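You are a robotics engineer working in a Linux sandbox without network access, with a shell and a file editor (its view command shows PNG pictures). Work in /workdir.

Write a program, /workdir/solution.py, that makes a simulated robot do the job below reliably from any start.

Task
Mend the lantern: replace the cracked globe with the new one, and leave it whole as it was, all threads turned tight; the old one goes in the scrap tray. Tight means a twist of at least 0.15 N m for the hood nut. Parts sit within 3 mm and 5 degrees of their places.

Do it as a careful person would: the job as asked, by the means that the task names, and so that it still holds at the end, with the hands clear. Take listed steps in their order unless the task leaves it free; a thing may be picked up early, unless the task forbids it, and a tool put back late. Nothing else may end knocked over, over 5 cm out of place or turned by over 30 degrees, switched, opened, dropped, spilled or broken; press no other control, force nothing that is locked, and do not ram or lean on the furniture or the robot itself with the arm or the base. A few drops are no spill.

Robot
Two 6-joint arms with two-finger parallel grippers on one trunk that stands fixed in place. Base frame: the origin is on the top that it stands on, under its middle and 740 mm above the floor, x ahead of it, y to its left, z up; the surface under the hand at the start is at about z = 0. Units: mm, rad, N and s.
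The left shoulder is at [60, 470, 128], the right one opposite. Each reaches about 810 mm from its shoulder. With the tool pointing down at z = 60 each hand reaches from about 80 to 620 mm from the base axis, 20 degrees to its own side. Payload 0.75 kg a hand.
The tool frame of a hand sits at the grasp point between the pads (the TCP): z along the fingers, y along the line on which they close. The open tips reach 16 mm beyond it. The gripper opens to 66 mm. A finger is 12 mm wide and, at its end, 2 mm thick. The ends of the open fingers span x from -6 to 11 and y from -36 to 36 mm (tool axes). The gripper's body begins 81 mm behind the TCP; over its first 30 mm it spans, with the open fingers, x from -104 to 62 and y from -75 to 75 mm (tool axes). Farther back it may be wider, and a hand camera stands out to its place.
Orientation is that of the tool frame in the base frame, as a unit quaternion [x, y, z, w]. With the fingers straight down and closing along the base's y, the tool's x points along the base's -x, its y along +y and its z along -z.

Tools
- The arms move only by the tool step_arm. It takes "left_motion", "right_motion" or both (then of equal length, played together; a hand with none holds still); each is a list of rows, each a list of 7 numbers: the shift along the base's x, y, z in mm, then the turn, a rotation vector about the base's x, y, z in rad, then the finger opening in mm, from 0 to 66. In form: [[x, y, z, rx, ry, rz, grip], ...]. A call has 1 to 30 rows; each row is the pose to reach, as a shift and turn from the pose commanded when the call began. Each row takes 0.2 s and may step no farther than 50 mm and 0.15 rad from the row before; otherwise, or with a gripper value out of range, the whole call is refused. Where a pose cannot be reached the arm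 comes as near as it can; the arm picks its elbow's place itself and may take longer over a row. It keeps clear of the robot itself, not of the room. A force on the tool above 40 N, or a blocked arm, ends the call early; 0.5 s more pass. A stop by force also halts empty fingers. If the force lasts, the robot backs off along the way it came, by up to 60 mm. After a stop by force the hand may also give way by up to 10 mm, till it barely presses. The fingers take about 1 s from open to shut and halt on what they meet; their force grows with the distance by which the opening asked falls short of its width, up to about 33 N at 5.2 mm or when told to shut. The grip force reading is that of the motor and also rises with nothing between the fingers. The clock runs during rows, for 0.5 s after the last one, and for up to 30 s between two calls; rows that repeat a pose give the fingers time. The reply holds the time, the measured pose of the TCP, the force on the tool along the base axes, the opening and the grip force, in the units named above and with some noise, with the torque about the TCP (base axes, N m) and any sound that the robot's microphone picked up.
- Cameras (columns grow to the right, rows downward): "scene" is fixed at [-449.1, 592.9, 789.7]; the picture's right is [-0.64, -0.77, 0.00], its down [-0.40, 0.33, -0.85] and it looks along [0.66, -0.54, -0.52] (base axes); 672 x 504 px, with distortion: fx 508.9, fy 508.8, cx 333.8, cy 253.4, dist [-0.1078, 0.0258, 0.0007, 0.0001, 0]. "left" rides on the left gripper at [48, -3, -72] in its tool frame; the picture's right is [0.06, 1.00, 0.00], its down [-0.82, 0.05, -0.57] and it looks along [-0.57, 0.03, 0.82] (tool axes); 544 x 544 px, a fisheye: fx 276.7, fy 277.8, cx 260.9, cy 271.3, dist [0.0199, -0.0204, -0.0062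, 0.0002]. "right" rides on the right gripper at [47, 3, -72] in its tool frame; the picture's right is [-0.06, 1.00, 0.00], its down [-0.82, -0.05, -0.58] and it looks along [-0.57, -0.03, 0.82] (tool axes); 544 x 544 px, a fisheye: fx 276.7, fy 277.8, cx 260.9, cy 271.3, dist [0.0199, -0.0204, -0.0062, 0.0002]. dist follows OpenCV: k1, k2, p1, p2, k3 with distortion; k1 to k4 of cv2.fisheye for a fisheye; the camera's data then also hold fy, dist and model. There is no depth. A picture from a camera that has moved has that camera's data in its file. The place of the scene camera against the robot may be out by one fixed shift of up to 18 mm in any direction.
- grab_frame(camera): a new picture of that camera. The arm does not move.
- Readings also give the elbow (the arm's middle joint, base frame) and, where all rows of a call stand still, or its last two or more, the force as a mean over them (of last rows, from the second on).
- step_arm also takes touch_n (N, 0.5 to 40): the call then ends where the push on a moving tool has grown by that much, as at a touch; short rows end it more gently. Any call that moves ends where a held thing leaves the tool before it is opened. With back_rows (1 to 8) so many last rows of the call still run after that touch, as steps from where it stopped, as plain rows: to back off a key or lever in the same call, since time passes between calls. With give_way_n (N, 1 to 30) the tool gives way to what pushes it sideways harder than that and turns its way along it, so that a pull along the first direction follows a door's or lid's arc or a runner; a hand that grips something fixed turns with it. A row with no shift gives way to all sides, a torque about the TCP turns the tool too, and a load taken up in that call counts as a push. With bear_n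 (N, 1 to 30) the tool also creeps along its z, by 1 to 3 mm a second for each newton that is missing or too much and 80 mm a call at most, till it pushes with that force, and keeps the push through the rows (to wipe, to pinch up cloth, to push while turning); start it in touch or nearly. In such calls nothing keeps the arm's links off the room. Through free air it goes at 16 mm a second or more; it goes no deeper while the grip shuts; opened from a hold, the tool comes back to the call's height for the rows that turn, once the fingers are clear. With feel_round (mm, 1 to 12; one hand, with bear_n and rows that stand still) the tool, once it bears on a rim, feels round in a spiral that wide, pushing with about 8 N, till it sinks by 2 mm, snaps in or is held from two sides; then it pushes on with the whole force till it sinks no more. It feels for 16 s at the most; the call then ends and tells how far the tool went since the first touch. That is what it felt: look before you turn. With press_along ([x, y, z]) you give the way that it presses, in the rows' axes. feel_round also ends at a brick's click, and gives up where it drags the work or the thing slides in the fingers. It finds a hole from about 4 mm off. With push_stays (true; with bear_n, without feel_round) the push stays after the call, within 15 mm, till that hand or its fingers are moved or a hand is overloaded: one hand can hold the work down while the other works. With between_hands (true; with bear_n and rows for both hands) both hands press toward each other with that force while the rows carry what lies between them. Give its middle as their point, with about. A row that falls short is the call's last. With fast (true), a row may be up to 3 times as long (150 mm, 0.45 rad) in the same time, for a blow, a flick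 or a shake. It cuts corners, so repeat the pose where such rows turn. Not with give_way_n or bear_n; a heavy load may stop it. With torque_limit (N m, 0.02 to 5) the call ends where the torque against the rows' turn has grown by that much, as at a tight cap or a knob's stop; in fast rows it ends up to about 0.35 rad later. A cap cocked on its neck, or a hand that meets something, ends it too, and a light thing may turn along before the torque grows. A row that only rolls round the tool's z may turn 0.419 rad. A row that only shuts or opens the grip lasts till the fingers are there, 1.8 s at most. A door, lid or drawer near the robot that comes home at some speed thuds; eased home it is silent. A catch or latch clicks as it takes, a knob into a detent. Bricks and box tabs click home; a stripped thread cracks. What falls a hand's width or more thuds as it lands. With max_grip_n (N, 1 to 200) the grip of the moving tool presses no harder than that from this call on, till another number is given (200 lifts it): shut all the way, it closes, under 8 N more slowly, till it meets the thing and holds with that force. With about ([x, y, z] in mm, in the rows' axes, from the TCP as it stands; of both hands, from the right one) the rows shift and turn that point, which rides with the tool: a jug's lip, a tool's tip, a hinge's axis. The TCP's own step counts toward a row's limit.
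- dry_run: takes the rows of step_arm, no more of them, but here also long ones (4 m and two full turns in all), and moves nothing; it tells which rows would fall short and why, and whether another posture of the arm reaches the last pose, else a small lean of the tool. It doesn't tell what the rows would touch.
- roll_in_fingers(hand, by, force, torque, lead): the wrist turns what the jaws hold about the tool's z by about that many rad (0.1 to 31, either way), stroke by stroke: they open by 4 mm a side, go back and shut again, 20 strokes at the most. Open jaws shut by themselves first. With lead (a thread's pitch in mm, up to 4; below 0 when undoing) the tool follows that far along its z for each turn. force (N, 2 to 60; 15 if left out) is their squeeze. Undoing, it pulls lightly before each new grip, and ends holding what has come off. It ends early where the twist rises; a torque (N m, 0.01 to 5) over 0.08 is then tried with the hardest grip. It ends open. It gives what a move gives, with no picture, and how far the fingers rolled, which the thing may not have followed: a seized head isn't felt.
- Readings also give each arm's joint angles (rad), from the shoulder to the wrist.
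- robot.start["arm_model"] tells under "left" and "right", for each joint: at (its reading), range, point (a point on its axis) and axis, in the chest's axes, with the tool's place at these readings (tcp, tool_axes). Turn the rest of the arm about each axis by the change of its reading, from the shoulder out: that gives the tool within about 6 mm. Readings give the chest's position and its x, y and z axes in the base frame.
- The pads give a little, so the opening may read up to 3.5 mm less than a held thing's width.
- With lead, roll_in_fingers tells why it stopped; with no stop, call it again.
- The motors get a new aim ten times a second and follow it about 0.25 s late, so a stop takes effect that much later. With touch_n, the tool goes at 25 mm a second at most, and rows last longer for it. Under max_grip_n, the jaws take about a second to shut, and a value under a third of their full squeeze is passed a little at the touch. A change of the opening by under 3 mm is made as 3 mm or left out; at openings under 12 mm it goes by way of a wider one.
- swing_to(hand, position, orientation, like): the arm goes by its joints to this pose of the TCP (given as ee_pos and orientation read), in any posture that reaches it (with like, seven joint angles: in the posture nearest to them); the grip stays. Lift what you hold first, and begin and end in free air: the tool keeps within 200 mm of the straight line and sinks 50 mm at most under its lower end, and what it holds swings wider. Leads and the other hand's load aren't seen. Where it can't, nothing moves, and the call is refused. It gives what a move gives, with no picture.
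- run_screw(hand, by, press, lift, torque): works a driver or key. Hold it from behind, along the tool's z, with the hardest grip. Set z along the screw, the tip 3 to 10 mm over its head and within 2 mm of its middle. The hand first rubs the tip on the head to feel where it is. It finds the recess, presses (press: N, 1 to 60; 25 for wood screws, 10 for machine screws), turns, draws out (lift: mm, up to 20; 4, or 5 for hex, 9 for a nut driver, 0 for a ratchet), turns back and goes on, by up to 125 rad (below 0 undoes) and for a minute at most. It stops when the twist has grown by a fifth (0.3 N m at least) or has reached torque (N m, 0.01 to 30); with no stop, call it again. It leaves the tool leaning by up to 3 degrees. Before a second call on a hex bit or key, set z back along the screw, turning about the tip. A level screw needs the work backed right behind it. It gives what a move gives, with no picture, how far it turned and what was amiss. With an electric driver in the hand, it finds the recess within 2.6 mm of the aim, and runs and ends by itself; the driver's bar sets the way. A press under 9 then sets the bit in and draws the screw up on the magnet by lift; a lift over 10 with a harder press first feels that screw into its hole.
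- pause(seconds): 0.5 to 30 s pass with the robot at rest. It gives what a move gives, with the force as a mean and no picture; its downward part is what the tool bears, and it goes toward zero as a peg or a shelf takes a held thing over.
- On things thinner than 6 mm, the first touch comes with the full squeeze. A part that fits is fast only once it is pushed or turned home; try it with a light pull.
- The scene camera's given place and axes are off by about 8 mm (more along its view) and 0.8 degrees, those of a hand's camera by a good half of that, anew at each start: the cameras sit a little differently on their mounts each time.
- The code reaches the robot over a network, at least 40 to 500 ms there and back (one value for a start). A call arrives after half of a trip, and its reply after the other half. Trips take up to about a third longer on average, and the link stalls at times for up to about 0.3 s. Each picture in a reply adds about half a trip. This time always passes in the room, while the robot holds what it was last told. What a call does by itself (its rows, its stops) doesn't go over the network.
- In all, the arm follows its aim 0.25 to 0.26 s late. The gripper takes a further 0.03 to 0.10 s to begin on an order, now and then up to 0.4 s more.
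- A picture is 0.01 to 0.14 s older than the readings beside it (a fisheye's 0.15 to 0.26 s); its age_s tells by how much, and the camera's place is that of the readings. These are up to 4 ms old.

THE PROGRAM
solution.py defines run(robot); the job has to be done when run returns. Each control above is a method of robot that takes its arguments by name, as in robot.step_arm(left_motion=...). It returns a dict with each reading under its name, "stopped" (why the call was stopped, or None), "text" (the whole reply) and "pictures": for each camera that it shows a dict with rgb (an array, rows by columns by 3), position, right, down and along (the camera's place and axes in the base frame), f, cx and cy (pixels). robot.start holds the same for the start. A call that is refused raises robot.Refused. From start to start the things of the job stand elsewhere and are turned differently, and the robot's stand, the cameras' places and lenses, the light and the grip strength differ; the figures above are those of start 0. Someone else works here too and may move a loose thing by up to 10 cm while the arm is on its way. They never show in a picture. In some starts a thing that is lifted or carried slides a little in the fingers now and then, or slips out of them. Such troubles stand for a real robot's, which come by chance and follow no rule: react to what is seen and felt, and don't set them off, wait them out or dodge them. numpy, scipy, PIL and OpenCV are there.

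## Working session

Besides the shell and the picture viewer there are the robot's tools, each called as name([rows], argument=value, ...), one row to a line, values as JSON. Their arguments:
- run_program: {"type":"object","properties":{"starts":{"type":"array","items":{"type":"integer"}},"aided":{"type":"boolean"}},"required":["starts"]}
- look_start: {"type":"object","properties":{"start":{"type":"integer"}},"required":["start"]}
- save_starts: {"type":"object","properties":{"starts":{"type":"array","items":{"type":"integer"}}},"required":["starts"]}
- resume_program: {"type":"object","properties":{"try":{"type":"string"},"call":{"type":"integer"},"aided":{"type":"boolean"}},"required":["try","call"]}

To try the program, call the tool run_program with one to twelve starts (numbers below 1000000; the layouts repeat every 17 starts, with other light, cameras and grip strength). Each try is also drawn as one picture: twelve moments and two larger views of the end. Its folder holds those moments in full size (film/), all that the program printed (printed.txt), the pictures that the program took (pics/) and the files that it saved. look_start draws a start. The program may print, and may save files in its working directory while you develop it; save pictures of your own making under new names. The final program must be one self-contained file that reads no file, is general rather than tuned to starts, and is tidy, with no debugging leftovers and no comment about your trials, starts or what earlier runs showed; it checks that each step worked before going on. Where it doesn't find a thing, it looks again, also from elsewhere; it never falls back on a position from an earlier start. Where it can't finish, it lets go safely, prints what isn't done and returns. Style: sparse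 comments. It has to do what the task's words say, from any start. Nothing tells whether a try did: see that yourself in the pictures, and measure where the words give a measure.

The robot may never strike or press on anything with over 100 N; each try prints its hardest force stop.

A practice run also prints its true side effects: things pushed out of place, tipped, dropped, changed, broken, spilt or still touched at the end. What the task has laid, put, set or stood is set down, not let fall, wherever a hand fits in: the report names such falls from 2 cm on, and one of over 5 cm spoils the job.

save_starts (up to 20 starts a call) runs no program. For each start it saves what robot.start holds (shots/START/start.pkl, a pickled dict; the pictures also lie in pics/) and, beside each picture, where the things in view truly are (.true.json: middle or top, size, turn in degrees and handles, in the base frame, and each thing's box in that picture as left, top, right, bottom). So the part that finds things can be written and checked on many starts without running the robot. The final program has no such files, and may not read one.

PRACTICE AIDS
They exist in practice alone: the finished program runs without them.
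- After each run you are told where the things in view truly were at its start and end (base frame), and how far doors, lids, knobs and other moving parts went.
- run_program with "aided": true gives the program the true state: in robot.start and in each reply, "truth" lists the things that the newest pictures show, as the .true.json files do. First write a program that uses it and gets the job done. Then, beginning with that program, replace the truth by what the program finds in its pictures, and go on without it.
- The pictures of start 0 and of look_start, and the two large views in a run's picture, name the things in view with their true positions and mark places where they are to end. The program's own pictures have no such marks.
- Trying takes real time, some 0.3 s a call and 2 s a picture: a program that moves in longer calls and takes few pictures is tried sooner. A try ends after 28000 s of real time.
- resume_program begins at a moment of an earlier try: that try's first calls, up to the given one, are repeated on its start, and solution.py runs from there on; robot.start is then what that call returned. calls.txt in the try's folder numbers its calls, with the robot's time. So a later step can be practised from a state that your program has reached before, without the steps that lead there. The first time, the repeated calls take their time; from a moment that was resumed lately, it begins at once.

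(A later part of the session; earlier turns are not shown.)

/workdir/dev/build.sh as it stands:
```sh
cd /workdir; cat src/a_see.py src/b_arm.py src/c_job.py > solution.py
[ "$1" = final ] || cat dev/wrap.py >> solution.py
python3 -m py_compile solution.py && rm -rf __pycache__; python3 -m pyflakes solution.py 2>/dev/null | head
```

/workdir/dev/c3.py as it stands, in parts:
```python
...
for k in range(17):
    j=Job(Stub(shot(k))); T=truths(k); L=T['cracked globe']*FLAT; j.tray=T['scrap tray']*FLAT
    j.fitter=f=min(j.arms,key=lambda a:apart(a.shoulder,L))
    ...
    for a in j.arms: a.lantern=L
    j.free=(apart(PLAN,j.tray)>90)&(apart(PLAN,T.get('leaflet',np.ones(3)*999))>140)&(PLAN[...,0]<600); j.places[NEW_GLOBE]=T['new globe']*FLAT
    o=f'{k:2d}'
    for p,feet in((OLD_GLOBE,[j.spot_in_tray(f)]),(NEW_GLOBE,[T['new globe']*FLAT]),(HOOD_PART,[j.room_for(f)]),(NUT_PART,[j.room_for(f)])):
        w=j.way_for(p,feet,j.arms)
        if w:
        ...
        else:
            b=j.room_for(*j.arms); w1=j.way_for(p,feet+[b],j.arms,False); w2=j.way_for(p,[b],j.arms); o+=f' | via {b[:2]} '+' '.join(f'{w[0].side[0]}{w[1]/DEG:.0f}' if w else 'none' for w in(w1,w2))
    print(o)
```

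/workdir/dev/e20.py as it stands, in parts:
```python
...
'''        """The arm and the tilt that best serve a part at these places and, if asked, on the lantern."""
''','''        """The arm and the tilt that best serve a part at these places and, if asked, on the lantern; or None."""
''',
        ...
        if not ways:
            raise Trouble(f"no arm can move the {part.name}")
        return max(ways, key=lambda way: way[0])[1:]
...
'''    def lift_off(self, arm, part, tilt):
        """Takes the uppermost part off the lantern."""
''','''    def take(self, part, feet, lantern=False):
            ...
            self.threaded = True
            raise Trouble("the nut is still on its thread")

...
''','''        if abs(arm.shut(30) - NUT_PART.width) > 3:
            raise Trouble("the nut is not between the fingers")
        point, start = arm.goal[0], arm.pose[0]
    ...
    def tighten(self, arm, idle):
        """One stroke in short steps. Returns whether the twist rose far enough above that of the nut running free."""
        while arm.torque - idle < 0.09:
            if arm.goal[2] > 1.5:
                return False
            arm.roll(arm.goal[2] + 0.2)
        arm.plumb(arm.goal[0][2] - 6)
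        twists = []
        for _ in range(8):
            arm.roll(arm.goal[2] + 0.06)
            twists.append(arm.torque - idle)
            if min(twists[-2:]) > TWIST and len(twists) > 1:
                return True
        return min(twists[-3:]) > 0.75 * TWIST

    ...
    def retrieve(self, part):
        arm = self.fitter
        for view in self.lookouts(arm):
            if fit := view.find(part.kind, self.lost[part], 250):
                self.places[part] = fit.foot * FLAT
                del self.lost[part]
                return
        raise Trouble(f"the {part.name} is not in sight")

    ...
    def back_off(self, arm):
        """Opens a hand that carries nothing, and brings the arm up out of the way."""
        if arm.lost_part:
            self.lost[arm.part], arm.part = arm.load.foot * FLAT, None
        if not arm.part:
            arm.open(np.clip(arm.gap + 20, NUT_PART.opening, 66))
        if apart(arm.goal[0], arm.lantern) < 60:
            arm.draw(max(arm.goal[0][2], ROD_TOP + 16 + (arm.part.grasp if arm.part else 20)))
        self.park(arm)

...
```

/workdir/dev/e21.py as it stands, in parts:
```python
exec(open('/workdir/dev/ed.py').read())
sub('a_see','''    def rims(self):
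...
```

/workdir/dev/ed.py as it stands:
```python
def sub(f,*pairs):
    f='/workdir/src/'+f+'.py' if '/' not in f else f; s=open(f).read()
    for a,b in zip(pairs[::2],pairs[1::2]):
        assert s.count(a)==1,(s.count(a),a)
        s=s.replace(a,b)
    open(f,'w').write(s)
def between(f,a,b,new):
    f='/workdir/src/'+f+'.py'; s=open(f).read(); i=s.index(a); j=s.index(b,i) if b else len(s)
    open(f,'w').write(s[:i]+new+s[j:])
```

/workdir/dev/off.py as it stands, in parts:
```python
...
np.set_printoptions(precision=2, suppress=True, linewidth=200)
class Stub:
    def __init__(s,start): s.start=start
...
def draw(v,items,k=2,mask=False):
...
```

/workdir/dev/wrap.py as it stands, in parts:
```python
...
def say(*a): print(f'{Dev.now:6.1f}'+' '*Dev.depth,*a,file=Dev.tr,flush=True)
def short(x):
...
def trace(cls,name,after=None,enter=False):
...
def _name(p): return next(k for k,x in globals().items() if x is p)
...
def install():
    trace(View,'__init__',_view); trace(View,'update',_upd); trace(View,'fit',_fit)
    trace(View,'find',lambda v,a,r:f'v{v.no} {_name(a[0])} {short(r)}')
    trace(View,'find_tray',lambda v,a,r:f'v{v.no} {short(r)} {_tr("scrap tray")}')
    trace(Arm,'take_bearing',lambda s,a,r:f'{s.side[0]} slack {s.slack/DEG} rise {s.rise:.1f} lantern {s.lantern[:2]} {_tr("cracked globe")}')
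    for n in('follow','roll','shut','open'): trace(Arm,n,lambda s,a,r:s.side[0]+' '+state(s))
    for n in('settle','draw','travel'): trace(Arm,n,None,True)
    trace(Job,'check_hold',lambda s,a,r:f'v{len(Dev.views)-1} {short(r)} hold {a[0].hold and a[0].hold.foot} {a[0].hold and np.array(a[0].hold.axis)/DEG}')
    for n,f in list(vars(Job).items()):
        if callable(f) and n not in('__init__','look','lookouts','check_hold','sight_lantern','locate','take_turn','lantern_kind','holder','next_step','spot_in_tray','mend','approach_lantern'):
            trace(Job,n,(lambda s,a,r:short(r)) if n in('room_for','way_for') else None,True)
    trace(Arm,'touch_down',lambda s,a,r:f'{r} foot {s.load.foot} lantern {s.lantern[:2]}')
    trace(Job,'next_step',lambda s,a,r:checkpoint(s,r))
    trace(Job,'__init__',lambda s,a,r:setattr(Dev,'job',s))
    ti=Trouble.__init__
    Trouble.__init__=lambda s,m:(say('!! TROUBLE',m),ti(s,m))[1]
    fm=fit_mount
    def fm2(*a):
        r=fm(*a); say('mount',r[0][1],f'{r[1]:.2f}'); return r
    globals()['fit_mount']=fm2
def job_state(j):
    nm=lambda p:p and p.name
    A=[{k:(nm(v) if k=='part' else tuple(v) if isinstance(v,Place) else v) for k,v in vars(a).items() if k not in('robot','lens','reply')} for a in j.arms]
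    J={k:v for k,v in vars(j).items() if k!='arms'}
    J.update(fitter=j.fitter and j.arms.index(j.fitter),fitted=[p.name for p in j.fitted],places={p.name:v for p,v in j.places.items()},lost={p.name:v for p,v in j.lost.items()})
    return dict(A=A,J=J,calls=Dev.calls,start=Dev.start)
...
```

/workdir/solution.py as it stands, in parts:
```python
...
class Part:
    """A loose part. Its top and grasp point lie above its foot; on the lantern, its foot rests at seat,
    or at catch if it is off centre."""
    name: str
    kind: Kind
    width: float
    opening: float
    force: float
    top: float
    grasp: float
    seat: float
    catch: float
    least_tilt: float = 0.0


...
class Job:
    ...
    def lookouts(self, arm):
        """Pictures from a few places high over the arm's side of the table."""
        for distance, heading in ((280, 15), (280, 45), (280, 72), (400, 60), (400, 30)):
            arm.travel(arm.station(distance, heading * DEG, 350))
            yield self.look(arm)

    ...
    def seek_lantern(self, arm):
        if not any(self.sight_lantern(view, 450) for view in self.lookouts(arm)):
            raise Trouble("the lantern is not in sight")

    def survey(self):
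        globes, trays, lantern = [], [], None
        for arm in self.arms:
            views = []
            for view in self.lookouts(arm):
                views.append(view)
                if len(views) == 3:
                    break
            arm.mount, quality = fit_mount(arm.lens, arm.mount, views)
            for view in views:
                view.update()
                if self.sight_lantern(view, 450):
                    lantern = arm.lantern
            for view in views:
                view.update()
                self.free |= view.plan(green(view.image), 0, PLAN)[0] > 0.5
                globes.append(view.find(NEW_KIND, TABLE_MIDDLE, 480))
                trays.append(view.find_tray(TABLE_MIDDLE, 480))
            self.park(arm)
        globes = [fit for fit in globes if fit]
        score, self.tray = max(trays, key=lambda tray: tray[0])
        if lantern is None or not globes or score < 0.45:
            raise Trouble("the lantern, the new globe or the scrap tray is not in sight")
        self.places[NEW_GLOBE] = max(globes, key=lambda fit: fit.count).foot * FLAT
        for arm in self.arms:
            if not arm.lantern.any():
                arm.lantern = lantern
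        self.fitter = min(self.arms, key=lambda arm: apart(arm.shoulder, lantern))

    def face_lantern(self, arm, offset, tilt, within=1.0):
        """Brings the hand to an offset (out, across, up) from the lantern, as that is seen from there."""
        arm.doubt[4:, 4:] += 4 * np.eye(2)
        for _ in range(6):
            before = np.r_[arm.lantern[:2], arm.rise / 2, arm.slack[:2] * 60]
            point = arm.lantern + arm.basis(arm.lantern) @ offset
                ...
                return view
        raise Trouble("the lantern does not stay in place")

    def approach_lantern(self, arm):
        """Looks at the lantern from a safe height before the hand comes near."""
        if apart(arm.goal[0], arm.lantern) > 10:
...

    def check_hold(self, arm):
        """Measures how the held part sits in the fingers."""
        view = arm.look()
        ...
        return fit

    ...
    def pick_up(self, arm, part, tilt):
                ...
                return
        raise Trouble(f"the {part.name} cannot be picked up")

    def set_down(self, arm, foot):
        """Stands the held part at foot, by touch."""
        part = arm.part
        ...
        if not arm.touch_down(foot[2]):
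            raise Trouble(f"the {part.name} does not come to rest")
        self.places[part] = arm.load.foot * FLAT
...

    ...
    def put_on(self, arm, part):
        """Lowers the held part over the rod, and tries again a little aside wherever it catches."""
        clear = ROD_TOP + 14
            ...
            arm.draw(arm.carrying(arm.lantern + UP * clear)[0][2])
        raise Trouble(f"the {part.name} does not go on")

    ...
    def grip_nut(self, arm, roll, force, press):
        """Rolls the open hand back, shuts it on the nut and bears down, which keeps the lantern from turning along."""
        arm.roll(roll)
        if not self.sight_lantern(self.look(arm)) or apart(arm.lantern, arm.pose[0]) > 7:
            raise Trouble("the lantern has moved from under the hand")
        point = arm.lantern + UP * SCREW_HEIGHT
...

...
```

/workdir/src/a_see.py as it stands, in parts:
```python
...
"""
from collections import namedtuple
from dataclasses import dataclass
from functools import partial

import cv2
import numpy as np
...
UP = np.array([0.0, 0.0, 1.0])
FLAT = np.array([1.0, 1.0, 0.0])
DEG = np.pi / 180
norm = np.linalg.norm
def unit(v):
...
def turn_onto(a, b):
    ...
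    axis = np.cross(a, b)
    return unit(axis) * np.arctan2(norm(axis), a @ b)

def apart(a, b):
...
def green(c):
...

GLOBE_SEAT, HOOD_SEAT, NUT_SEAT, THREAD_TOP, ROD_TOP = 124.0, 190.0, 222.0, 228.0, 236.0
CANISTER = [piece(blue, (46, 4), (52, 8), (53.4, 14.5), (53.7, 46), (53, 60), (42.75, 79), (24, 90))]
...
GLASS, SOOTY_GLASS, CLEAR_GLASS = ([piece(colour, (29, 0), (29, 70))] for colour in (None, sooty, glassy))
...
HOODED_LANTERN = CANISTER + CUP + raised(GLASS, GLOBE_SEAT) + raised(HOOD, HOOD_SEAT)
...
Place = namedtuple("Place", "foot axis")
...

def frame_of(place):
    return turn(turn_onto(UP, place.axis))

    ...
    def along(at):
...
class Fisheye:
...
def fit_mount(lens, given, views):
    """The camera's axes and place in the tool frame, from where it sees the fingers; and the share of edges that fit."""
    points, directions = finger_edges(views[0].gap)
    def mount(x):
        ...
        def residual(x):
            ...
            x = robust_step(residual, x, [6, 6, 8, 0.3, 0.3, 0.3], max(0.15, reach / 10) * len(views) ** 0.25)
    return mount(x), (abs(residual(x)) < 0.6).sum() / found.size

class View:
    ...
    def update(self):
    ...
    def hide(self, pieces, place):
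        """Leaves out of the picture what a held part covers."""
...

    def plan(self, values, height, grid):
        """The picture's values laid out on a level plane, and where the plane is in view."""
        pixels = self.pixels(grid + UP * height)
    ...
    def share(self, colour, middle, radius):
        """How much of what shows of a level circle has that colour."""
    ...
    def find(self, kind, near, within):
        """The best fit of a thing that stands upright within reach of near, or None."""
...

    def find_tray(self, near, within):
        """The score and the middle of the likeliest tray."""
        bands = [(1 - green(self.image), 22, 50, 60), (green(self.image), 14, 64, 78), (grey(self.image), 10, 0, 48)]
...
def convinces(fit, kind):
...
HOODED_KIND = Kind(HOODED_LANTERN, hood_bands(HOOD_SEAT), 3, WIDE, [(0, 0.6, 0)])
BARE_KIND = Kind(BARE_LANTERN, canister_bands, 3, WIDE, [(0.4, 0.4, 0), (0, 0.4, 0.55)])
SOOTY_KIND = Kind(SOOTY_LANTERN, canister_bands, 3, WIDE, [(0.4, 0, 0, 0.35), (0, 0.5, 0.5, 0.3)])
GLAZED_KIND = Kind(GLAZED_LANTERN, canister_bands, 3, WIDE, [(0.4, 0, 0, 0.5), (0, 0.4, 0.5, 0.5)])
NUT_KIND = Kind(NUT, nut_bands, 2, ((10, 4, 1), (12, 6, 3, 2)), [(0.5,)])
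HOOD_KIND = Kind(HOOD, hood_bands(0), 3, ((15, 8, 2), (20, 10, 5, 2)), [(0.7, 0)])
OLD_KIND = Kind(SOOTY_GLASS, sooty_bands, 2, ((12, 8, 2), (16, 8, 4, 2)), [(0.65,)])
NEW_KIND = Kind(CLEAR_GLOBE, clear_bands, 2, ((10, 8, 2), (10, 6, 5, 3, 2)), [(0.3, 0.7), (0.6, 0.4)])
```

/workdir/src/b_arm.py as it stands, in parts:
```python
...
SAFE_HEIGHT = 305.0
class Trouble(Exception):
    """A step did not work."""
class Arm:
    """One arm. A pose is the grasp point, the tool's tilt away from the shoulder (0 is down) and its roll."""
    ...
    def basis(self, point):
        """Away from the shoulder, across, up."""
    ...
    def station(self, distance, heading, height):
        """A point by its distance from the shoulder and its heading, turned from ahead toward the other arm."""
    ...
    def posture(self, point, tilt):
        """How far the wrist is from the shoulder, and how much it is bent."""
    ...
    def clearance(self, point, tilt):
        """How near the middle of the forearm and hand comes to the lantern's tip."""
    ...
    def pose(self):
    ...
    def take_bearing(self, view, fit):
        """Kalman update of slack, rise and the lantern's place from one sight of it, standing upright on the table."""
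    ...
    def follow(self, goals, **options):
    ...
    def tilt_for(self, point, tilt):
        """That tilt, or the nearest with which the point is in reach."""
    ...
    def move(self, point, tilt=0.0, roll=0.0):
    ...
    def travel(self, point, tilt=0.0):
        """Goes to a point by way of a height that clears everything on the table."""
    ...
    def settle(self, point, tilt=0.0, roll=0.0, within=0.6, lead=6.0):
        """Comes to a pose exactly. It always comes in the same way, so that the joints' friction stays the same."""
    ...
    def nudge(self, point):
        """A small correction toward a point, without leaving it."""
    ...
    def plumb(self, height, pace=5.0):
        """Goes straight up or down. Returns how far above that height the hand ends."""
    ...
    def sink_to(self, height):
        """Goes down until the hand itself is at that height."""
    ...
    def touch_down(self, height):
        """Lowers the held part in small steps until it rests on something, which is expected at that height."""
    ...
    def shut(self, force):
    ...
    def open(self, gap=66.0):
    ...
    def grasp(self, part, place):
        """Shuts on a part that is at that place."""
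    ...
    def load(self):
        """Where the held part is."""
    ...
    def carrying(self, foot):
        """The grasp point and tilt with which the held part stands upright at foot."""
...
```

View /workdir/view/a.png

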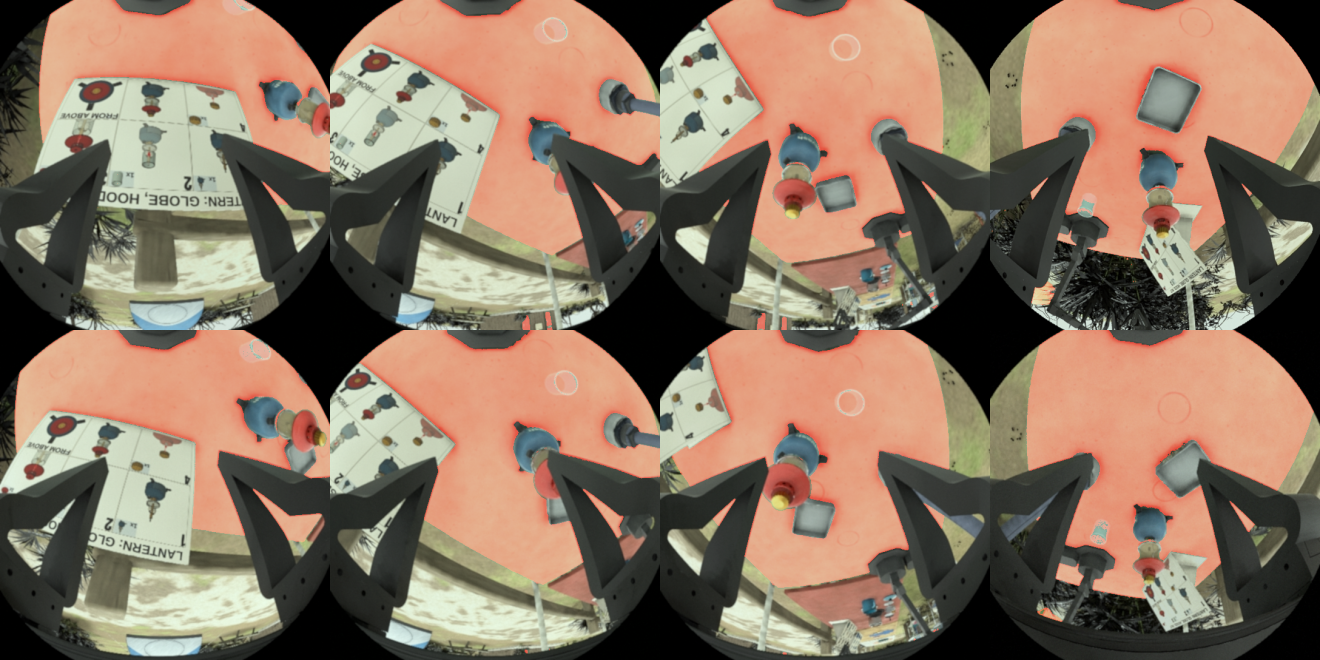

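```bash
cd /workdir; cat > src/c_job.py <<'EOF'


# ---------------------------------------------------------------- the job

@dataclass(eq=False)
class Part:
    """A loose part. Its top and grasp point lie above its foot; on the lantern, its foot rests at seat,
    or at catch if it is off centre."""
    name: str
    kind: Kind
    width: float
    opening: float
    force: float
    top: float
    grasp: float
    seat: float
    catch: float
    least_tilt: float = 0.0

    def middle(self, place):
        return place.foot + place.axis * self.top / 2

    def grasp_point(self, place):
        return place.foot + place.axis * self.grasp if stands(place) else self.middle(place) + 6 * UP


NUT_PART = Part("nut", NUT_KIND, 23.4, 46, 20, 20, 20, THREAD_TOP, ROD_TOP)
HOOD_PART = Part("hood", HOOD_KIND, 35, 58, 18, 32, 33, HOOD_SEAT, 208)
OLD_GLOBE = Part("cracked globe", OLD_KIND, 57.5, 66, 12, 70, 52, GLOBE_SEAT, 132.5)
NEW_GLOBE = Part("new globe", NEW_KIND, 57.5, 66, 12, 70, 52, GLOBE_SEAT, 132.5, 16 * DEG)

TABLE_MIDDLE = np.array([250.0, 0, 0])
CELL = 8.0
PLAN = np.stack(np.meshgrid(np.arange(-200, 800, CELL), np.arange(-700, 700, CELL), [0.0], indexing="ij"), -1)[:, :, 0]
AIMS = [(0, 0), (0, 2.5), (0, -2.5), (2.5, 0), (-2.5, 0), (3, 3), (-3, -3), (3, -3), (-3, 3)]
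FULL_ROLL, SCREW_HEIGHT, SCREW_REACH, SCREW_OPENING = 2.95, 243.0, 472.0, 56.0
UNDO_STROKES, FREE_STROKES, TWIST = 8, 7, 0.25
MOST_TROUBLES = 12


class Job:
    def __init__(self, robot):
        self.robot, self.arms = robot, [Arm(robot, side) for side in ("right", "left")]
        self.fitter = self.tray = None
        self.fitted, self.places, self.lost = [OLD_GLOBE, HOOD_PART, NUT_PART], {}, {}
        self.threaded, self.scrapped, self.tight = True, False, False
        self.idle_torques, self.shifted = [], np.zeros(3)
        self.free = np.zeros(PLAN.shape[:2], bool)

    # ---- looking

    def look(self, arm):
        view = arm.look()
        if arm.part:
            view.hide(arm.part.kind.pieces, arm.load)
        return view

    def lookouts(self, arm):
        """Pictures from a few places high over the arm's side of the table."""
        self.take_turn(arm)
        for distance, heading in ((280, 15), (280, 45), (280, 72), (400, 72), (400, 50), (400, 25)):
            arm.travel(arm.station(distance, heading * DEG, 350))
            yield self.look(arm)

    def views_round(self, arm, place, offsets):
        """Pictures from high over a place, at these offsets (out, across) from it."""
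        self.take_turn(arm)
        for out, across in offsets:
            point = place + arm.basis(place) @ [out, across * np.sign(arm.shoulder[1]), SAFE_HEIGHT]
            distance = apart(point, arm.shoulder)
            point = point + arm.out(point) * (np.clip(distance, 200, 520) - distance)
            if norm(point[:2]) > 150:
                arm.travel(point)
                yield self.look(arm)

    def lantern_kind(self):
        for part, kind in ((HOOD_PART, HOODED_KIND), (OLD_GLOBE, SOOTY_KIND), (NEW_GLOBE, GLAZED_KIND)):
            if part in self.fitted:
                return kind
        return BARE_KIND

    def sight_lantern(self, view, within=130):
        arm, kind = view.arm, self.lantern_kind()
        near = arm.lantern if within < 200 else TABLE_MIDDLE
        fit = view.find(kind, near, within)
        if not fit or fit.shares[0] < 0.3:
            guess = (fit.foot + 200 * fit.axis) * FLAT if fit else near
            fit = view.fit(kind.pieces, Place(guess, UP), (4, 0.7, 0.05), (12, 6, 4, 2))
            fit = fit if convinces(fit, kind) else None
        if fit:
            arm.take_bearing(view, fit)
        return fit

    def seek_lantern(self, arm):
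        if not any(self.sight_lantern(view, 450) for view in self.lookouts(arm)):
            raise Trouble("the lantern is not in sight")

    def survey(self, count=3):
        """Finds the lantern, the new globe, the tray and the free table, with more pictures if need be."""
        globes, trays, lantern = [], [], None
        for arm in self.arms:
            views = list(islice(self.lookouts(arm), count))
            arm.mount = fit_mount(arm.lens, arm.mount, views[:3])
            for view in views:
                view.update()
                if self.sight_lantern(view, 450):
                    lantern = arm.lantern
            for view in views:
                view.update()
                self.free |= (view.plan(green(view.image), 0, PLAN)[0] > 0.5) & (apart(PLAN, view.eye) < 450)
                globes.append(view.find(NEW_KIND, TABLE_MIDDLE, 480))
                trays.append(view.find_tray(TABLE_MIDDLE, 480))
            self.park(arm)
        globes = [fit for fit in globes if fit]
        score, self.tray = max(trays, key=lambda tray: tray[0])
        if lantern is None or not globes or score < 0.45:
            if count < 6:
                return self.survey(6)
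            raise Trouble("the lantern, the new globe or the scrap tray is not in sight")
        self.places[NEW_GLOBE] = max(globes, key=lambda fit: fit.count).foot * FLAT
        for arm in self.arms:
            if not arm.lantern.any():
                arm.lantern = lantern
        self.fitter = min(self.arms, key=lambda arm: apart(arm.shoulder, lantern))

    def face_lantern(self, arm, offset, tilt, within=1.0):
        """Brings the hand to an offset (out, across, up) from the lantern, as that is seen from there."""
        arm.doubt[4:, 4:] += 4 * np.eye(2)
        for _ in range(6):
            before = np.r_[arm.lantern[:2], arm.rise / 2, arm.slack[:2] * 60]
            point = arm.lantern + arm.basis(arm.lantern) @ offset
            if norm(point - arm.goal[0]) > 25:
                arm.travel(point + 15 * UP, tilt)
            arm.settle(point, arm.tilt_for(point + 15 * UP, tilt), within=0.7 * within)
            view = self.look(arm)
            if not self.sight_lantern(view):
                self.seek_lantern(arm)
            elif norm(np.r_[arm.lantern[:2], arm.rise / 2, arm.slack[:2] * 60] - before) < within:
                return view
        raise Trouble("the lantern does not stay in place")

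    def approach_lantern(self, arm):
        """Looks at the lantern from a safe height before the hand comes near."""
        self.take_turn(arm)
        if apart(arm.goal[0], arm.lantern) > 10:
            self.face_lantern(arm, (-70, 0, 292), 0, 5)

    def check_hold(self, arm):
        """Measures how the held part sits in the fingers."""
        view = arm.look()
        fit = view.follow(arm.part.kind, arm.load)
        if fit.shares.max() > 0.45:
            arm.hold = Place((fit.foot - view.tcp) @ view.tool, fit.axis @ view.tool)
        return fit

    def locate(self, arm, part, place):
        """Finds a part again at its place. If it has gone from there, it is lost."""
        view = self.look(arm)
        if stands(place) and place.foot[2] < 25:
            fit = view.find(part.kind, place.foot * FLAT, 130)
        else:
            fit = view.follow(part.kind, place)
        if not fit or not convinces(fit, part.kind) or apart(fit.foot, place.foot) > 30:
            self.lose(part, (fit or place).foot)
            raise Trouble(f"the {part.name} is no longer where it was")
        return fit

    def lose(self, part, point):
        self.places.pop(part, None)
        self.lost[part] = point * FLAT

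    def locate_tray(self, arm):
        for view in self.views_round(arm, self.tray, ((-40, 150), (-40, -150), (-130, 150), (-130, -150), (50, 150))):
            score, middle = view.find_tray(self.tray, 140)
            if score > 0.55:
                self.tray = middle
                return
        raise Trouble("the scrap tray is not in sight")

    # ---- planning

    def park(self, arm):
        arm.travel(arm.station(250, 8 * DEG, 360))

    def take_turn(self, arm):
        for other in self.arms:
            if other is not arm and other.goal[0][2] < 355:
                self.park(other)

    def holder(self, part):
        return next((arm for arm in self.arms if arm.part is part), None)

    def leeway(self, points, from_lantern=160, from_parts=105):
        """How much room is left over round a hand that goes down to the table at these points."""
        known = [(self.tray, 105, 145), (self.fitter.lantern, 100, from_lantern)]
        known += [(place, 55, from_parts) for place in self.places.values()]
        free = self.free | np.any([apart(PLAN, place) < size for place, size, _ in known], 0)
        free = CELL * ndimage.distance_transform_edt(ndimage.binary_closing(free, iterations=2))
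        cells = np.moveaxis((points - PLAN[0, 0])[..., :2], -1, 0) / CELL
        margins = [ndimage.map_coordinates(free, cells, order=1) - 120, norm(points, axis=-1) - 160, points[..., 0]]
        return np.min(margins + [apart(points, place) - gap for place, _, gap in known], 0)

    def best_spot(self, leeway, arms, reach, pull=0.02):
        """The spot with enough leeway, in reach of these arms, that is nearest to the lantern."""
        for arm in arms:
            leeway = np.min([leeway, apart(PLAN, arm.shoulder) - 210, reach - apart(PLAN, arm.shoulder)], 0)
        score = np.minimum(leeway, 10) - pull * apart(PLAN, self.fitter.lantern)
        return PLAN[np.unravel_index(score.argmax(), score.shape)]

    def room_for(self, *arms):
        return self.best_spot(self.leeway(PLAN), arms, 470 if len(arms) == 1 else 590)

    def way_for(self, part, feet, lantern):
        """The arm and the tilt that best serve a part at these places and, if asked, on the lantern; or None."""
        ways = []
        for arm in self.arms:
            points = [foot + UP * (part.grasp + up) for foot in feet for up in (0, 50)]
            high = [arm.lantern + UP * (ROD_TOP + 26 + part.grasp)] * lantern
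            for tilt in np.arange(0, 52, 2) * DEG:
                room = min([arm.clearance(point, tilt) for point in points] + [70])
                if room > 42 and all(arm.reaches(point, tilt) for point in points + high):
                    spans, bends = np.transpose([arm.posture(point, tilt) for point in points + high])
                    strain = 0.3 * max(0, spans.max() - 540) + 100 * max(0, 0.2 - bends.min())
                    ways.append((room - strain - 30 * abs(tilt - part.least_tilt), arm, tilt))
        return max(ways, key=lambda way: way[0])[1:] if ways else None

    # ---- moving parts

    def take(self, part, feet, lantern=False):
        """Gets a part into a hand that can bring it to these places and, if asked, onto the lantern. Where no hand
        can, the part is only brought to a spot from which it can be done, and no arm is returned."""
        if arm := self.holder(part):
            return arm
        fitted = part in self.fitted
        start, fetch = ([], self.lift_off) if fitted else ([self.places[part]], self.pick_up)
        if way := self.way_for(part, start + feet, lantern or fitted):
            fetch(part, *way)
            return way[0]
        for spot in (self.room_for(self.fitter), self.room_for(*self.arms)):
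            way = self.way_for(part, start + [spot], fitted)
            if way and self.way_for(part, feet + [spot], lantern):
                fetch(part, *way)
                return self.set_down(way[0], spot)
        raise Trouble(f"no arm can move the {part.name}")

    def lift_off(self, part, arm, tilt):
        """Takes the uppermost part off the lantern."""
        arm.open(part.opening)
        self.approach_lantern(arm)
        above = part.seat + part.top + 26
        if apart(arm.goal[0], arm.lantern) > 10:
            arm.move(arm.lantern + UP * max(above + 15, 268), tilt)
        self.face_lantern(arm, (0, 0, above), tilt)
        arm.sink_to(part.seat + part.grasp)
        arm.grasp(part, Place(arm.lantern + UP * part.seat, UP))
        self.fitted.remove(part)
        arm.draw(arm.carrying(arm.lantern + UP * (ROD_TOP + 16))[0][2])
        self.check_hold(arm)
        if part is NUT_PART and self.lantern_hangs(arm):
            arm.draw(part.seat + part.grasp)
            arm.open(part.opening)
            self.fitted.append(part)
            self.threaded = True
            raise Trouble("the nut is still on its thread")

    def lantern_hangs(self, arm):
        view = self.look(arm)
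        low, high = (view.fit(HOODED_LANTERN, Place(arm.lantern + UP * z, UP), (4, 2, 2), (8, 4, 2)) for z in (0, 24))
        return convinces(high, HOODED_KIND) and high.foot[2] > 14 and high.count > low.count

    def pick_up(self, part, arm, tilt):
        self.take_turn(arm)
        arm.open(part.opening)
        arm.travel(self.places[part] + UP * (part.top + 100), tilt)
        self.seize(arm, part, self.locate(arm, part, Place(self.places[part], UP)), tilt)

    def seize(self, arm, part, place, tilt):
        """Closes in on a part by sight, grasps it and lifts it a little."""
        roll = 0.0
        if abs(place.axis[2]) < 0.5:
            out, across, _ = place.axis @ arm.basis(place.foot)
            roll = np.clip(-np.arctan2(across, out), -FULL_ROLL, FULL_ROLL)
        for _ in range(5):
            point = part.grasp_point(place)
            above = point + UP * (part.top - part.grasp + 24 + 10 * (not stands(place)))
            arm.move(above + 15 * UP, tilt, roll)
            arm.settle(above, arm.goal[1], roll)
            place = self.locate(arm, part, place)
            if norm((part.grasp_point(place) - point) * [1, 1, 0.4]) < 1.5:
                arm.sink_to(part.grasp_point(place)[2])
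                arm.grasp(part, place)
                self.places.pop(part, None)
                self.lost.pop(part, None)
                arm.plumb(arm.goal[0][2] + 40)
                self.check_hold(arm)
                return
        raise Trouble(f"the {part.name} cannot be picked up")

    def set_down(self, arm, foot):
        """Stands the held part at foot, by touch."""
        part = arm.part
        arm.travel(*arm.carrying(foot + 50 * UP))
        self.check_hold(arm)
        arm.settle(*arm.carrying(foot + 16 * UP), within=1.5)
        if not arm.touch_down(foot[2]):
            raise Trouble(f"the {part.name} does not come to rest")
        self.places[part] = arm.load.foot * FLAT
        self.let_go(arm, foot[2] + part.top + 60)

    def let_go(self, arm, height):
        arm.plumb(arm.goal[0][2] + 4)
        arm.open(arm.part.opening)
        arm.draw(height)

    def put_on(self, arm, part):
        """Lowers the held part over the rod, and tries again a little aside wherever it catches."""
        clear = ROD_TOP + 14
        for aim in AIMS:
            point, tilt = arm.carrying(arm.lantern + UP * clear)
            for across in (70, -70) if part is HOOD_PART else (0,):
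                self.face_lantern(arm, (0, across, point[2]), tilt, 3)
            self.check_hold(arm)
            offset = arm.basis(arm.lantern) @ [*aim, 0]
            point, tilt = arm.carrying(arm.lantern + offset + UP * clear)
            arm.move(point + 15 * UP, tilt)
            arm.settle(point, tilt, within=1)
            start = part.catch + 10
            arm.draw(arm.carrying(arm.lantern + UP * start)[0][2])
            for _ in range(2):
                self.check_hold(arm)
                if part is not HOOD_PART:
                    self.sight_lantern(self.look(arm))
                point, tilt = arm.carrying(arm.lantern + offset + UP * start)
                if apart(point, arm.pose[0]) < 0.7:
                    break
                arm.settle(point, tilt, lead=3)
            rests = arm.touch_down(part.seat)
            self.check_hold(arm)
            if rests and arm.load.foot[2] < (part.seat + part.catch) / 2:
                self.let_go(arm, 275)
                if not self.is_seated(arm, part, part.seat):
                    self.lose(part, arm.lantern)
                    raise Trouble(f"the {part.name} does not sit in its place")
                self.fitted.append(part)
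                return
            arm.draw(arm.carrying(arm.lantern + UP * clear)[0][2])
        raise Trouble(f"the {part.name} does not go on")

    def is_seated(self, arm, part, height):
        """Whether the part is seen to sit straight on the lantern, its foot at that height."""
        seat = arm.lantern + UP * height
        fit = self.look(arm).fit(part.kind.pieces, Place(seat, UP), (3, 3, 3), (10, 6, 4, 2))
        say("seated", part.name, fit.foot - seat, fit.axis[:2] / DEG, fit.shares.round(2).tolist())
        return True

    # ---- parts that have fallen or were moved

    def retrieve(self, part):
        near = self.lost[part]
        if apart(near, self.fitter.lantern) < 50 and self.take_perched(part):
            return
        arms = sorted(self.arms, key=lambda arm: apart(arm.shoulder, near))
        views = [self.views_round(arm, near, ((-20, 0), (-90, 110), (-90, -110), (70, 110), (70, -110))) for arm in arms]
        for view in chain(*views, *map(self.lookouts, arms)):
            view.hide(self.lantern_kind().pieces, Place(view.arm.lantern, UP))
            if (fit := view.find_fallen(part.kind, near, 400)) and self.inspect(part, part.middle(fit) * FLAT):
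                return
        if part is OLD_GLOBE:
            print("The cracked globe is nowhere to be seen.")
            self.scrapped = self.lost.pop(part) is not None
            return
        raise Trouble(f"the {part.name} is not in sight")

    def take_perched(self, part):
        """Takes hold of a part that has fallen onto the lantern, if it has."""
        arm, tilt = self.way_for(part, [], True) or (self.fitter, 0)
        arm.open(part.opening)
        view = next(self.views_round(arm, arm.lantern, [(-30, 0)]))
        fits = [view.follow(part.kind, Place(arm.lantern + UP * z, UP)) for z in (part.seat, part.catch, ROD_TOP)]
        fit = max(fits, key=lambda fit: fit.count)
        if not (convinces(fit, part.kind) and stands(fit) and fit.foot[2] > part.seat - 10):
            return False
        self.seize(arm, part, fit, tilt)
        arm.draw(arm.carrying(arm.lantern + UP * (ROD_TOP + 16))[0][2])
        return True

    def inspect(self, part, spot):
        """Looks closely for a lost part at a spot, and stands it up if it lies. Returns whether it was there."""
        self.places[part] = spot
        if apart(spot, self.fitter.lantern) < 140:
            self.carry_lantern(self.best_spot(self.leeway(PLAN, -99, 165), [self.fitter], SCREW_REACH, 0.2)
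                               - self.fitter.lantern)
        del self.places[part]
        arm = min(self.arms, key=lambda arm: apart(arm.shoulder, spot))
        self.take_turn(arm)
        arm.open(part.opening)
        arm.travel(spot + UP * (part.top + 75))
        view = self.look(arm)
        fit = view.find_fallen(part.kind, spot, 40)
        if not fit:
            return False
        if part is OLD_GLOBE:
            view.hide(part.kind.pieces, fit)
            self.scrapped = view.share(grey, part.middle(fit) * FLAT, 42) > 0.7
        if stands(fit) or part is OLD_GLOBE and self.scrapped:
            self.places[part] = part.middle(fit) * FLAT
            del self.lost[part]
        else:
            self.seize(arm, part, fit, 0)
            self.stand_up(arm)
        return True

    def stand_up(self, arm):
        """Swings a part that is held lying most of the way up, and lets it tip onto its foot."""
        part, roll = arm.part, np.copysign(FULL_ROLL, arm.goal[2])
        outward = unit((PLAN - arm.shoulder) * FLAT)
        spot = self.best_spot(np.minimum(self.leeway(PLAN) + 30, self.leeway(PLAN + 120 * outward)), [arm], 310)
        arm.travel(spot + 200 * UP)
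        arm.move(spot + 200 * UP, 0, roll)
        arm.move(spot + UP * (part.top + 50), -(55 if part is NUT_PART else 62) * DEG, roll)
        foot, axis = arm.load
        height = part.width / 2 * norm(axis[:2]) + part.top * max(0, -axis[2])
        arm.settle(arm.goal[0] + UP * (height + 18 - foot[2]), *arm.goal[1:], within=2)
        if not arm.touch_down(height):
            raise Trouble(f"the {part.name} does not come to rest")
        self.let_go(arm, 150)
        self.lose(part, spot)
        arm.move(spot + 200 * UP, 0, roll)

    # ---- the nut's thread

    def carry_lantern(self, way):
        """Moves the lantern by its nut or, if that is off, by the tip of its rod."""
        arm = self.fitter
        width = NUT_PART.width if NUT_PART in self.fitted else ROD_WIDTH
        arm.open(NUT_PART.opening)
        self.approach_lantern(arm)
        tilt = max(arm.tilt_for(arm.lantern + shift + 270 * UP, 0) for shift in (0, way))
        arm.move(arm.lantern + UP * 275, tilt)
        self.face_lantern(arm, (0, 0, NUT_SEAT + 17), tilt)
        if abs(arm.shut(30) - width) > 3.5:
            raise Trouble("the lantern is not between the fingers")
        point, start = arm.goal[0], arm.pose[0]
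        try:
            arm.plumb(point[2] + 20, 3)
            arm.follow([(point + 20 * UP + way * f, tilt, 0) for f in np.linspace(0, 1, int(norm(way) / 4) + 2)])
            arm.plumb(point[2], 2)
        finally:
            moved = (arm.pose[0] - start) * FLAT
            self.shifted = self.shifted + moved
            for each in self.arms:
                each.lantern = each.lantern + moved
        arm.open(NUT_PART.opening)
        arm.plumb(275)
        if not self.sight_lantern(self.look(arm)):
            raise Trouble("the lantern is not where it was put")

    def over_nut(self, arm):
        if apart(arm.goal[0], arm.lantern) > 10:
            arm.move(arm.lantern + UP * 275)
        self.face_lantern(arm, (0, 0, SCREW_HEIGHT), 0)

    def grip_nut(self, arm, roll, force, press):
        """Rolls the open hand back, shuts it on the nut and bears down, which keeps the lantern from turning along."""
        arm.roll(roll)
        if not self.sight_lantern(self.look(arm)) or apart(arm.lantern, arm.pose[0]) > 12:
            raise Trouble("the lantern has moved from under the hand")
        point = arm.lantern + UP * SCREW_HEIGHT
        for _ in range(3):
            if norm((point - arm.pose[0]) * [1, 1, 0.6]) < 1.5:
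                break
            arm.nudge(point)
        if abs(arm.shut(force) - NUT_PART.width) > 3:
            raise Trouble("the nut is not between the fingers")
        arm.plumb(arm.pose[0][2] - press)

    def free_nut(self, arm):
        arm.plumb(arm.pose[0][2] - 1)
        arm.open(SCREW_OPENING)
        arm.plumb(SCREW_HEIGHT)

    def unscrew(self):
        """First carries the lantern, if need be, just so near that the wrist can stand straight over it."""
        arm = self.fitter
        arm.open(SCREW_OPENING)
        self.approach_lantern(arm)
        if apart(arm.lantern, arm.shoulder) > SCREW_REACH:
            self.carry_lantern(arm.out(arm.lantern) * (SCREW_REACH - 15 - apart(arm.lantern, arm.shoulder)))
        self.over_nut(arm)
        self.grip_nut(arm, 0.4, 40, 10)
        arm.roll(-0.4, 0.1)
        self.free_nut(arm)
        for _ in range(UNDO_STROKES):
            self.grip_nut(arm, 2.75, 20, 5)
            arm.roll(-2.75)
            self.free_nut(arm)
        arm.roll(0)
        self.threaded, self.idle_torques = False, []

    def screw_on(self):
        arm = self.fitter
        arm.open(SCREW_OPENING)
        self.approach_lantern(arm)
        self.over_nut(arm)
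        self.threaded = True
        while len(self.idle_torques) < FREE_STROKES:
            self.grip_nut(arm, -2.6, 15, 5)
            try:
                arm.roll(2.6, 0.4 if self.idle_torques else 0.2)
            finally:
                self.idle_torques.append(arm.torque)
            self.free_nut(arm)
        for _ in range(6):
            self.grip_nut(arm, -1.5, 40, 7)
            tight = self.tighten(arm, np.median(self.idle_torques))
            self.free_nut(arm)
            if tight:
                break
        arm.roll(0)
        arm.plumb(275)
        self.tight = tight and self.sight_lantern(self.look(arm)) is not None and self.is_seated(arm, NUT_PART, NUT_SEAT)
        if not self.tight:
            self.unscrew()
            self.take(NUT_PART, [], True)
            raise Trouble("the nut did not come down tight on the hood")

    def tighten(self, arm, idle):
        """One stroke in short steps. Returns whether the twist rose far enough above that of the nut running free."""
        while arm.torque - idle < 0.09:
            if arm.goal[2] > 1.5:
                return False
            arm.roll(arm.goal[2] + 0.2)
        arm.plumb(arm.goal[0][2] - 4)
        twists = [0.0]
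        for _ in range(8):
            arm.roll(arm.goal[2] + 0.06)
            twists.append(arm.torque - idle)
            if min(twists[-2:]) > TWIST:
                return True
        return sorted(twists)[-3] > 0.8 * TWIST

    # ---- the steps

    def lay_aside(self, part):
        if arm := self.take(part, [self.room_for(self.fitter)]):
            self.set_down(arm, self.room_for(arm))

    def spot_in_tray(self, arm):
        return self.tray - 8 * arm.out(self.tray) + 4 * UP

    def scrap_old_globe(self):
        arm = self.take(OLD_GLOBE, [self.spot_in_tray(self.fitter)])
        if not arm:
            return
        self.locate_tray(arm)
        spot = self.spot_in_tray(arm)
        arm.travel(*arm.carrying(spot + 50 * UP))
        if self.look(arm).share(grey, spot, 38) < 0.7:
            raise Trouble("the scrap tray is not under the cracked globe")
        self.set_down(arm, spot)
        view = self.look(arm)
        there = view.share(sooty, spot + 35 * UP, 12) > 0.2
        say("there", view.share(sooty, spot + 35 * UP, 12))
        view.hide(GLASS, Place(spot, UP))
        self.scrapped = there and view.share(grey, spot, 38) > 0.6
        if not self.scrapped:
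            self.lose(OLD_GLOBE, spot)
            raise Trouble("the cracked globe is not seen in the tray")

    def fit(self, part):
        if arm := self.take(part, [], True):
            self.put_on(arm, part)

    def carry_back(self):
        self.carry_lantern(-self.shifted)

    def next_step(self):
        if not self.fitter:
            return self.survey
        for part in self.lost:
            return partial(self.retrieve, part)
        for arm in self.arms:
            if arm.part and not stands(arm.upright_hold):
                return partial(self.stand_up, arm)
        if NEW_GLOBE not in self.fitted:
            if self.threaded:
                return self.unscrew
            for part in (NUT_PART, HOOD_PART):
                if part not in self.places:
                    return partial(self.lay_aside, part)
            if not self.scrapped:
                return self.scrap_old_globe
        for part in (NEW_GLOBE, HOOD_PART, NUT_PART):
            if part not in self.fitted:
                return partial(self.fit, part)
        if not self.tight:
            return self.screw_on
        return self.carry_back if norm(self.shifted) > 15 else None

    def back_off(self, arm):
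        """Opens a hand that carries nothing, and brings the arm up out of the way."""
        if arm.lost_part:
            self.lose(arm.part, arm.load.foot)
            arm.part = None
        if not arm.part:
            arm.open(np.clip(arm.gap + 20, NUT_PART.opening, 66))
        if self.fitter and apart(arm.goal[0], arm.lantern) < 60:
            arm.draw(max(arm.goal[0][2], ROD_TOP + 16 + (arm.part.grasp if arm.part else 20)))
        self.park(arm)

    def mend(self):
        troubles = (Trouble, self.robot.Refused)
        for count in range(MOST_TROUBLES):
            try:
                for arm in self.arms if count else ():
                    self.back_off(arm)
                while step := self.next_step():
                    step()
                break
            except troubles as trouble:
                print(f"Setback: {trouble}.")
        for arm in self.arms * 2:
            with suppress(*troubles):
                self.back_off(arm)
                if arm.part:
                    self.set_down(arm, self.room_for(arm))
                    self.park(arm)

    def not_done(self):
        steps = [("the cracked globe is not in the scrap tray", self.scrapped)]
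        steps += [(f"the {part.name} is not on the lantern", part in self.fitted) for part in (NEW_GLOBE, HOOD_PART, NUT_PART)]
        steps += [("the nut is not tightened", self.tight), ("the lantern is not back in its place", norm(self.shifted) <= 15)]
        return [text for text, done in steps if not done]


def run(robot):
    job = Job(robot)
    job.mend()
    left = job.not_done()
    print("Not done: " + "; ".join(left) + "." if left else "The lantern is mended.")
EOF
cat > dev/e22.py <<'EOF'
exec(open('/workdir/dev/ed.py').read())
sub('a_see','from collections import namedtuple\n','from collections import namedtuple\nfrom contextlib import suppress\n',
'from functools import partial\n','from functools import partial\nfrom itertools import chain, islice\n',
'''def frame_of(place):
''','''def stands(place):
    return place.axis[2] > 0.8


def frame_of(place):
''',
'''    return unit(axis) * np.arctan2(norm(axis), a @ b)''','''    return unit(axis + [1e-9, 0, 0]) * np.arctan2(norm(axis), a @ b)''',
'''GLOBE_SEAT, HOOD_SEAT, NUT_SEAT, THREAD_TOP, ROD_TOP = 124.0, 190.0, 222.0, 228.0, 236.0''','''GLOBE_SEAT, HOOD_SEAT, NUT_SEAT, THREAD_TOP, ROD_TOP, ROD_WIDTH = 124.0, 190.0, 222.0, 228.0, 236.0, 6.0''',
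'''from where it sees the fingers; and the share of edges that fit."""''','''from where it sees the fingers."""''',
'''    return mount(x), (abs(residual(x)) < 0.6).sum() / found.size''','''    return mount(x)''',
'''    def plan(self, values, height, grid):
''','''    def follow(self, kind, place):
        """The best fit of a thing that is about at that place."""
        return max((self.fit(kind.pieces, place, spread, reaches)
                    for spread, reaches in (((3, 3, 3), (10, 6, 4, 2)), ((8, 8, 8), (30, 20, 10, 6, 4, 2)))),
                   key=lambda fit: fit.count)

    def plan(self, values, height, grid):
''',
'''    def find_tray(self, near, within):
''','''    def find_fallen(self, kind, near, within):
        return self.find(kind, near, within)

    def find_tray(self, near, within):
''')
sub('c_job','''            if arm.part and not stands(arm.upright_hold):
''','''            if arm.part and arm.hold.axis[2] > -0.35:
''')
sub('/workdir/dev/wrap.py',"say('mount',r[0][1],f'{r[1]:.2f}')","say('mount',r[1])",
"'lookouts','check_hold',","'lookouts','views_round','leeway','best_spot','not_done','check_hold',",
"J={k:v for k,v in vars(j).items() if k!='arms'}","J={k:v for k,v in vars(j).items() if k not in('arms','robot')}",
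"    trace(View,'find_tray'","    trace(View,'find_fallen',lambda v,a,r:f'v{v.no} {_name(a[0])} {short(r)} {r and r.axis}')\n    trace(View,'find_tray'")
EOF
python3 dev/e22.py; bash dev/build.sh; sed -i 's/j.way_for(p,feet,j.arms)/j.way_for(p,feet,True)/; s/j.way_for(p,feet+\[b\],j.arms,False)/j.way_for(p,feet+[b],False)/; s/j.way_for(p,\[b\],j.arms)/j.way_for(p,[b],True)/' dev/c3.py; sed -i 's/class Stub:/class Stub:\n    Refused=KeyError/' dev/off.py; python3 dev/c3.py | cut -c1-75
```

```text
 0 | r t 36 span 534 bend 37 c  44 | r t 16 span 487 bend 38 c 178 | r t  0
 1 | r t 38 span 526 bend 33 c  92 | r t 26 span 538 bend 25 c 291 | r t 22
 2 | r t 10 span 523 bend 65 c  90 | r t 16 span 502 bend 35 c 192 | r t  0
 3 | r t 50 span 533 bend 19 c 107 | r t 22 span 543 bend 28 c 237 | r t 18
 4 | l t 22 span 543 bend 36 c 244 | via [184. -60.] r16 l22 | l t 18 span 
 5 | r t 22 span 527 bend 52 c  63 | r t 16 span 507 bend 34 c 181 | r t  0
 6 | r t 10 span 523 bend 65 c 127 | r t 16 span 464 bend 42 c 199 | r t  0
 7 | r t 16 span 527 bend 59 c  71 | r t 16 span 478 bend 39 c 217 | r t  0
 8 | r t  0 span 526 bend 76 c  82 | r t 16 span 470 bend 42 c 169 | r t  0
 9 | r t 24 span 525 bend 50 c  67 | r t 16 span 515 bend 40 c 163 | r t  2
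10 | l t 34 span 551 bend 11 c 241 | r t 26 span 538 bend 21 c 213 | r t 22
11 | r t 10 span 524 bend 65 c 139 | r t 16 span 465 bend 36 c 224 | r t  0
12 | l t 34 span 580 bend 12 c 196 | r t 22 span 543 bend 27 c 212 | r t 18
13 | l t 32 span 567 bend 13 c 212 | r t 18 span 540 bend 37 c 260 | r t 14
14 | l t 34 span 560 bend 11 c 225 | r t 22 span 543 bend 27 c 225 | r t 18
15 | r t 26 span 529 bend 48 c  87 | r t 16 span 515 bend 35 c 158 | r t  2
16 | r t 30 span 526 bend 43 c 134 | r t 20 span 537 bend 34 c 255 | r t 14
```

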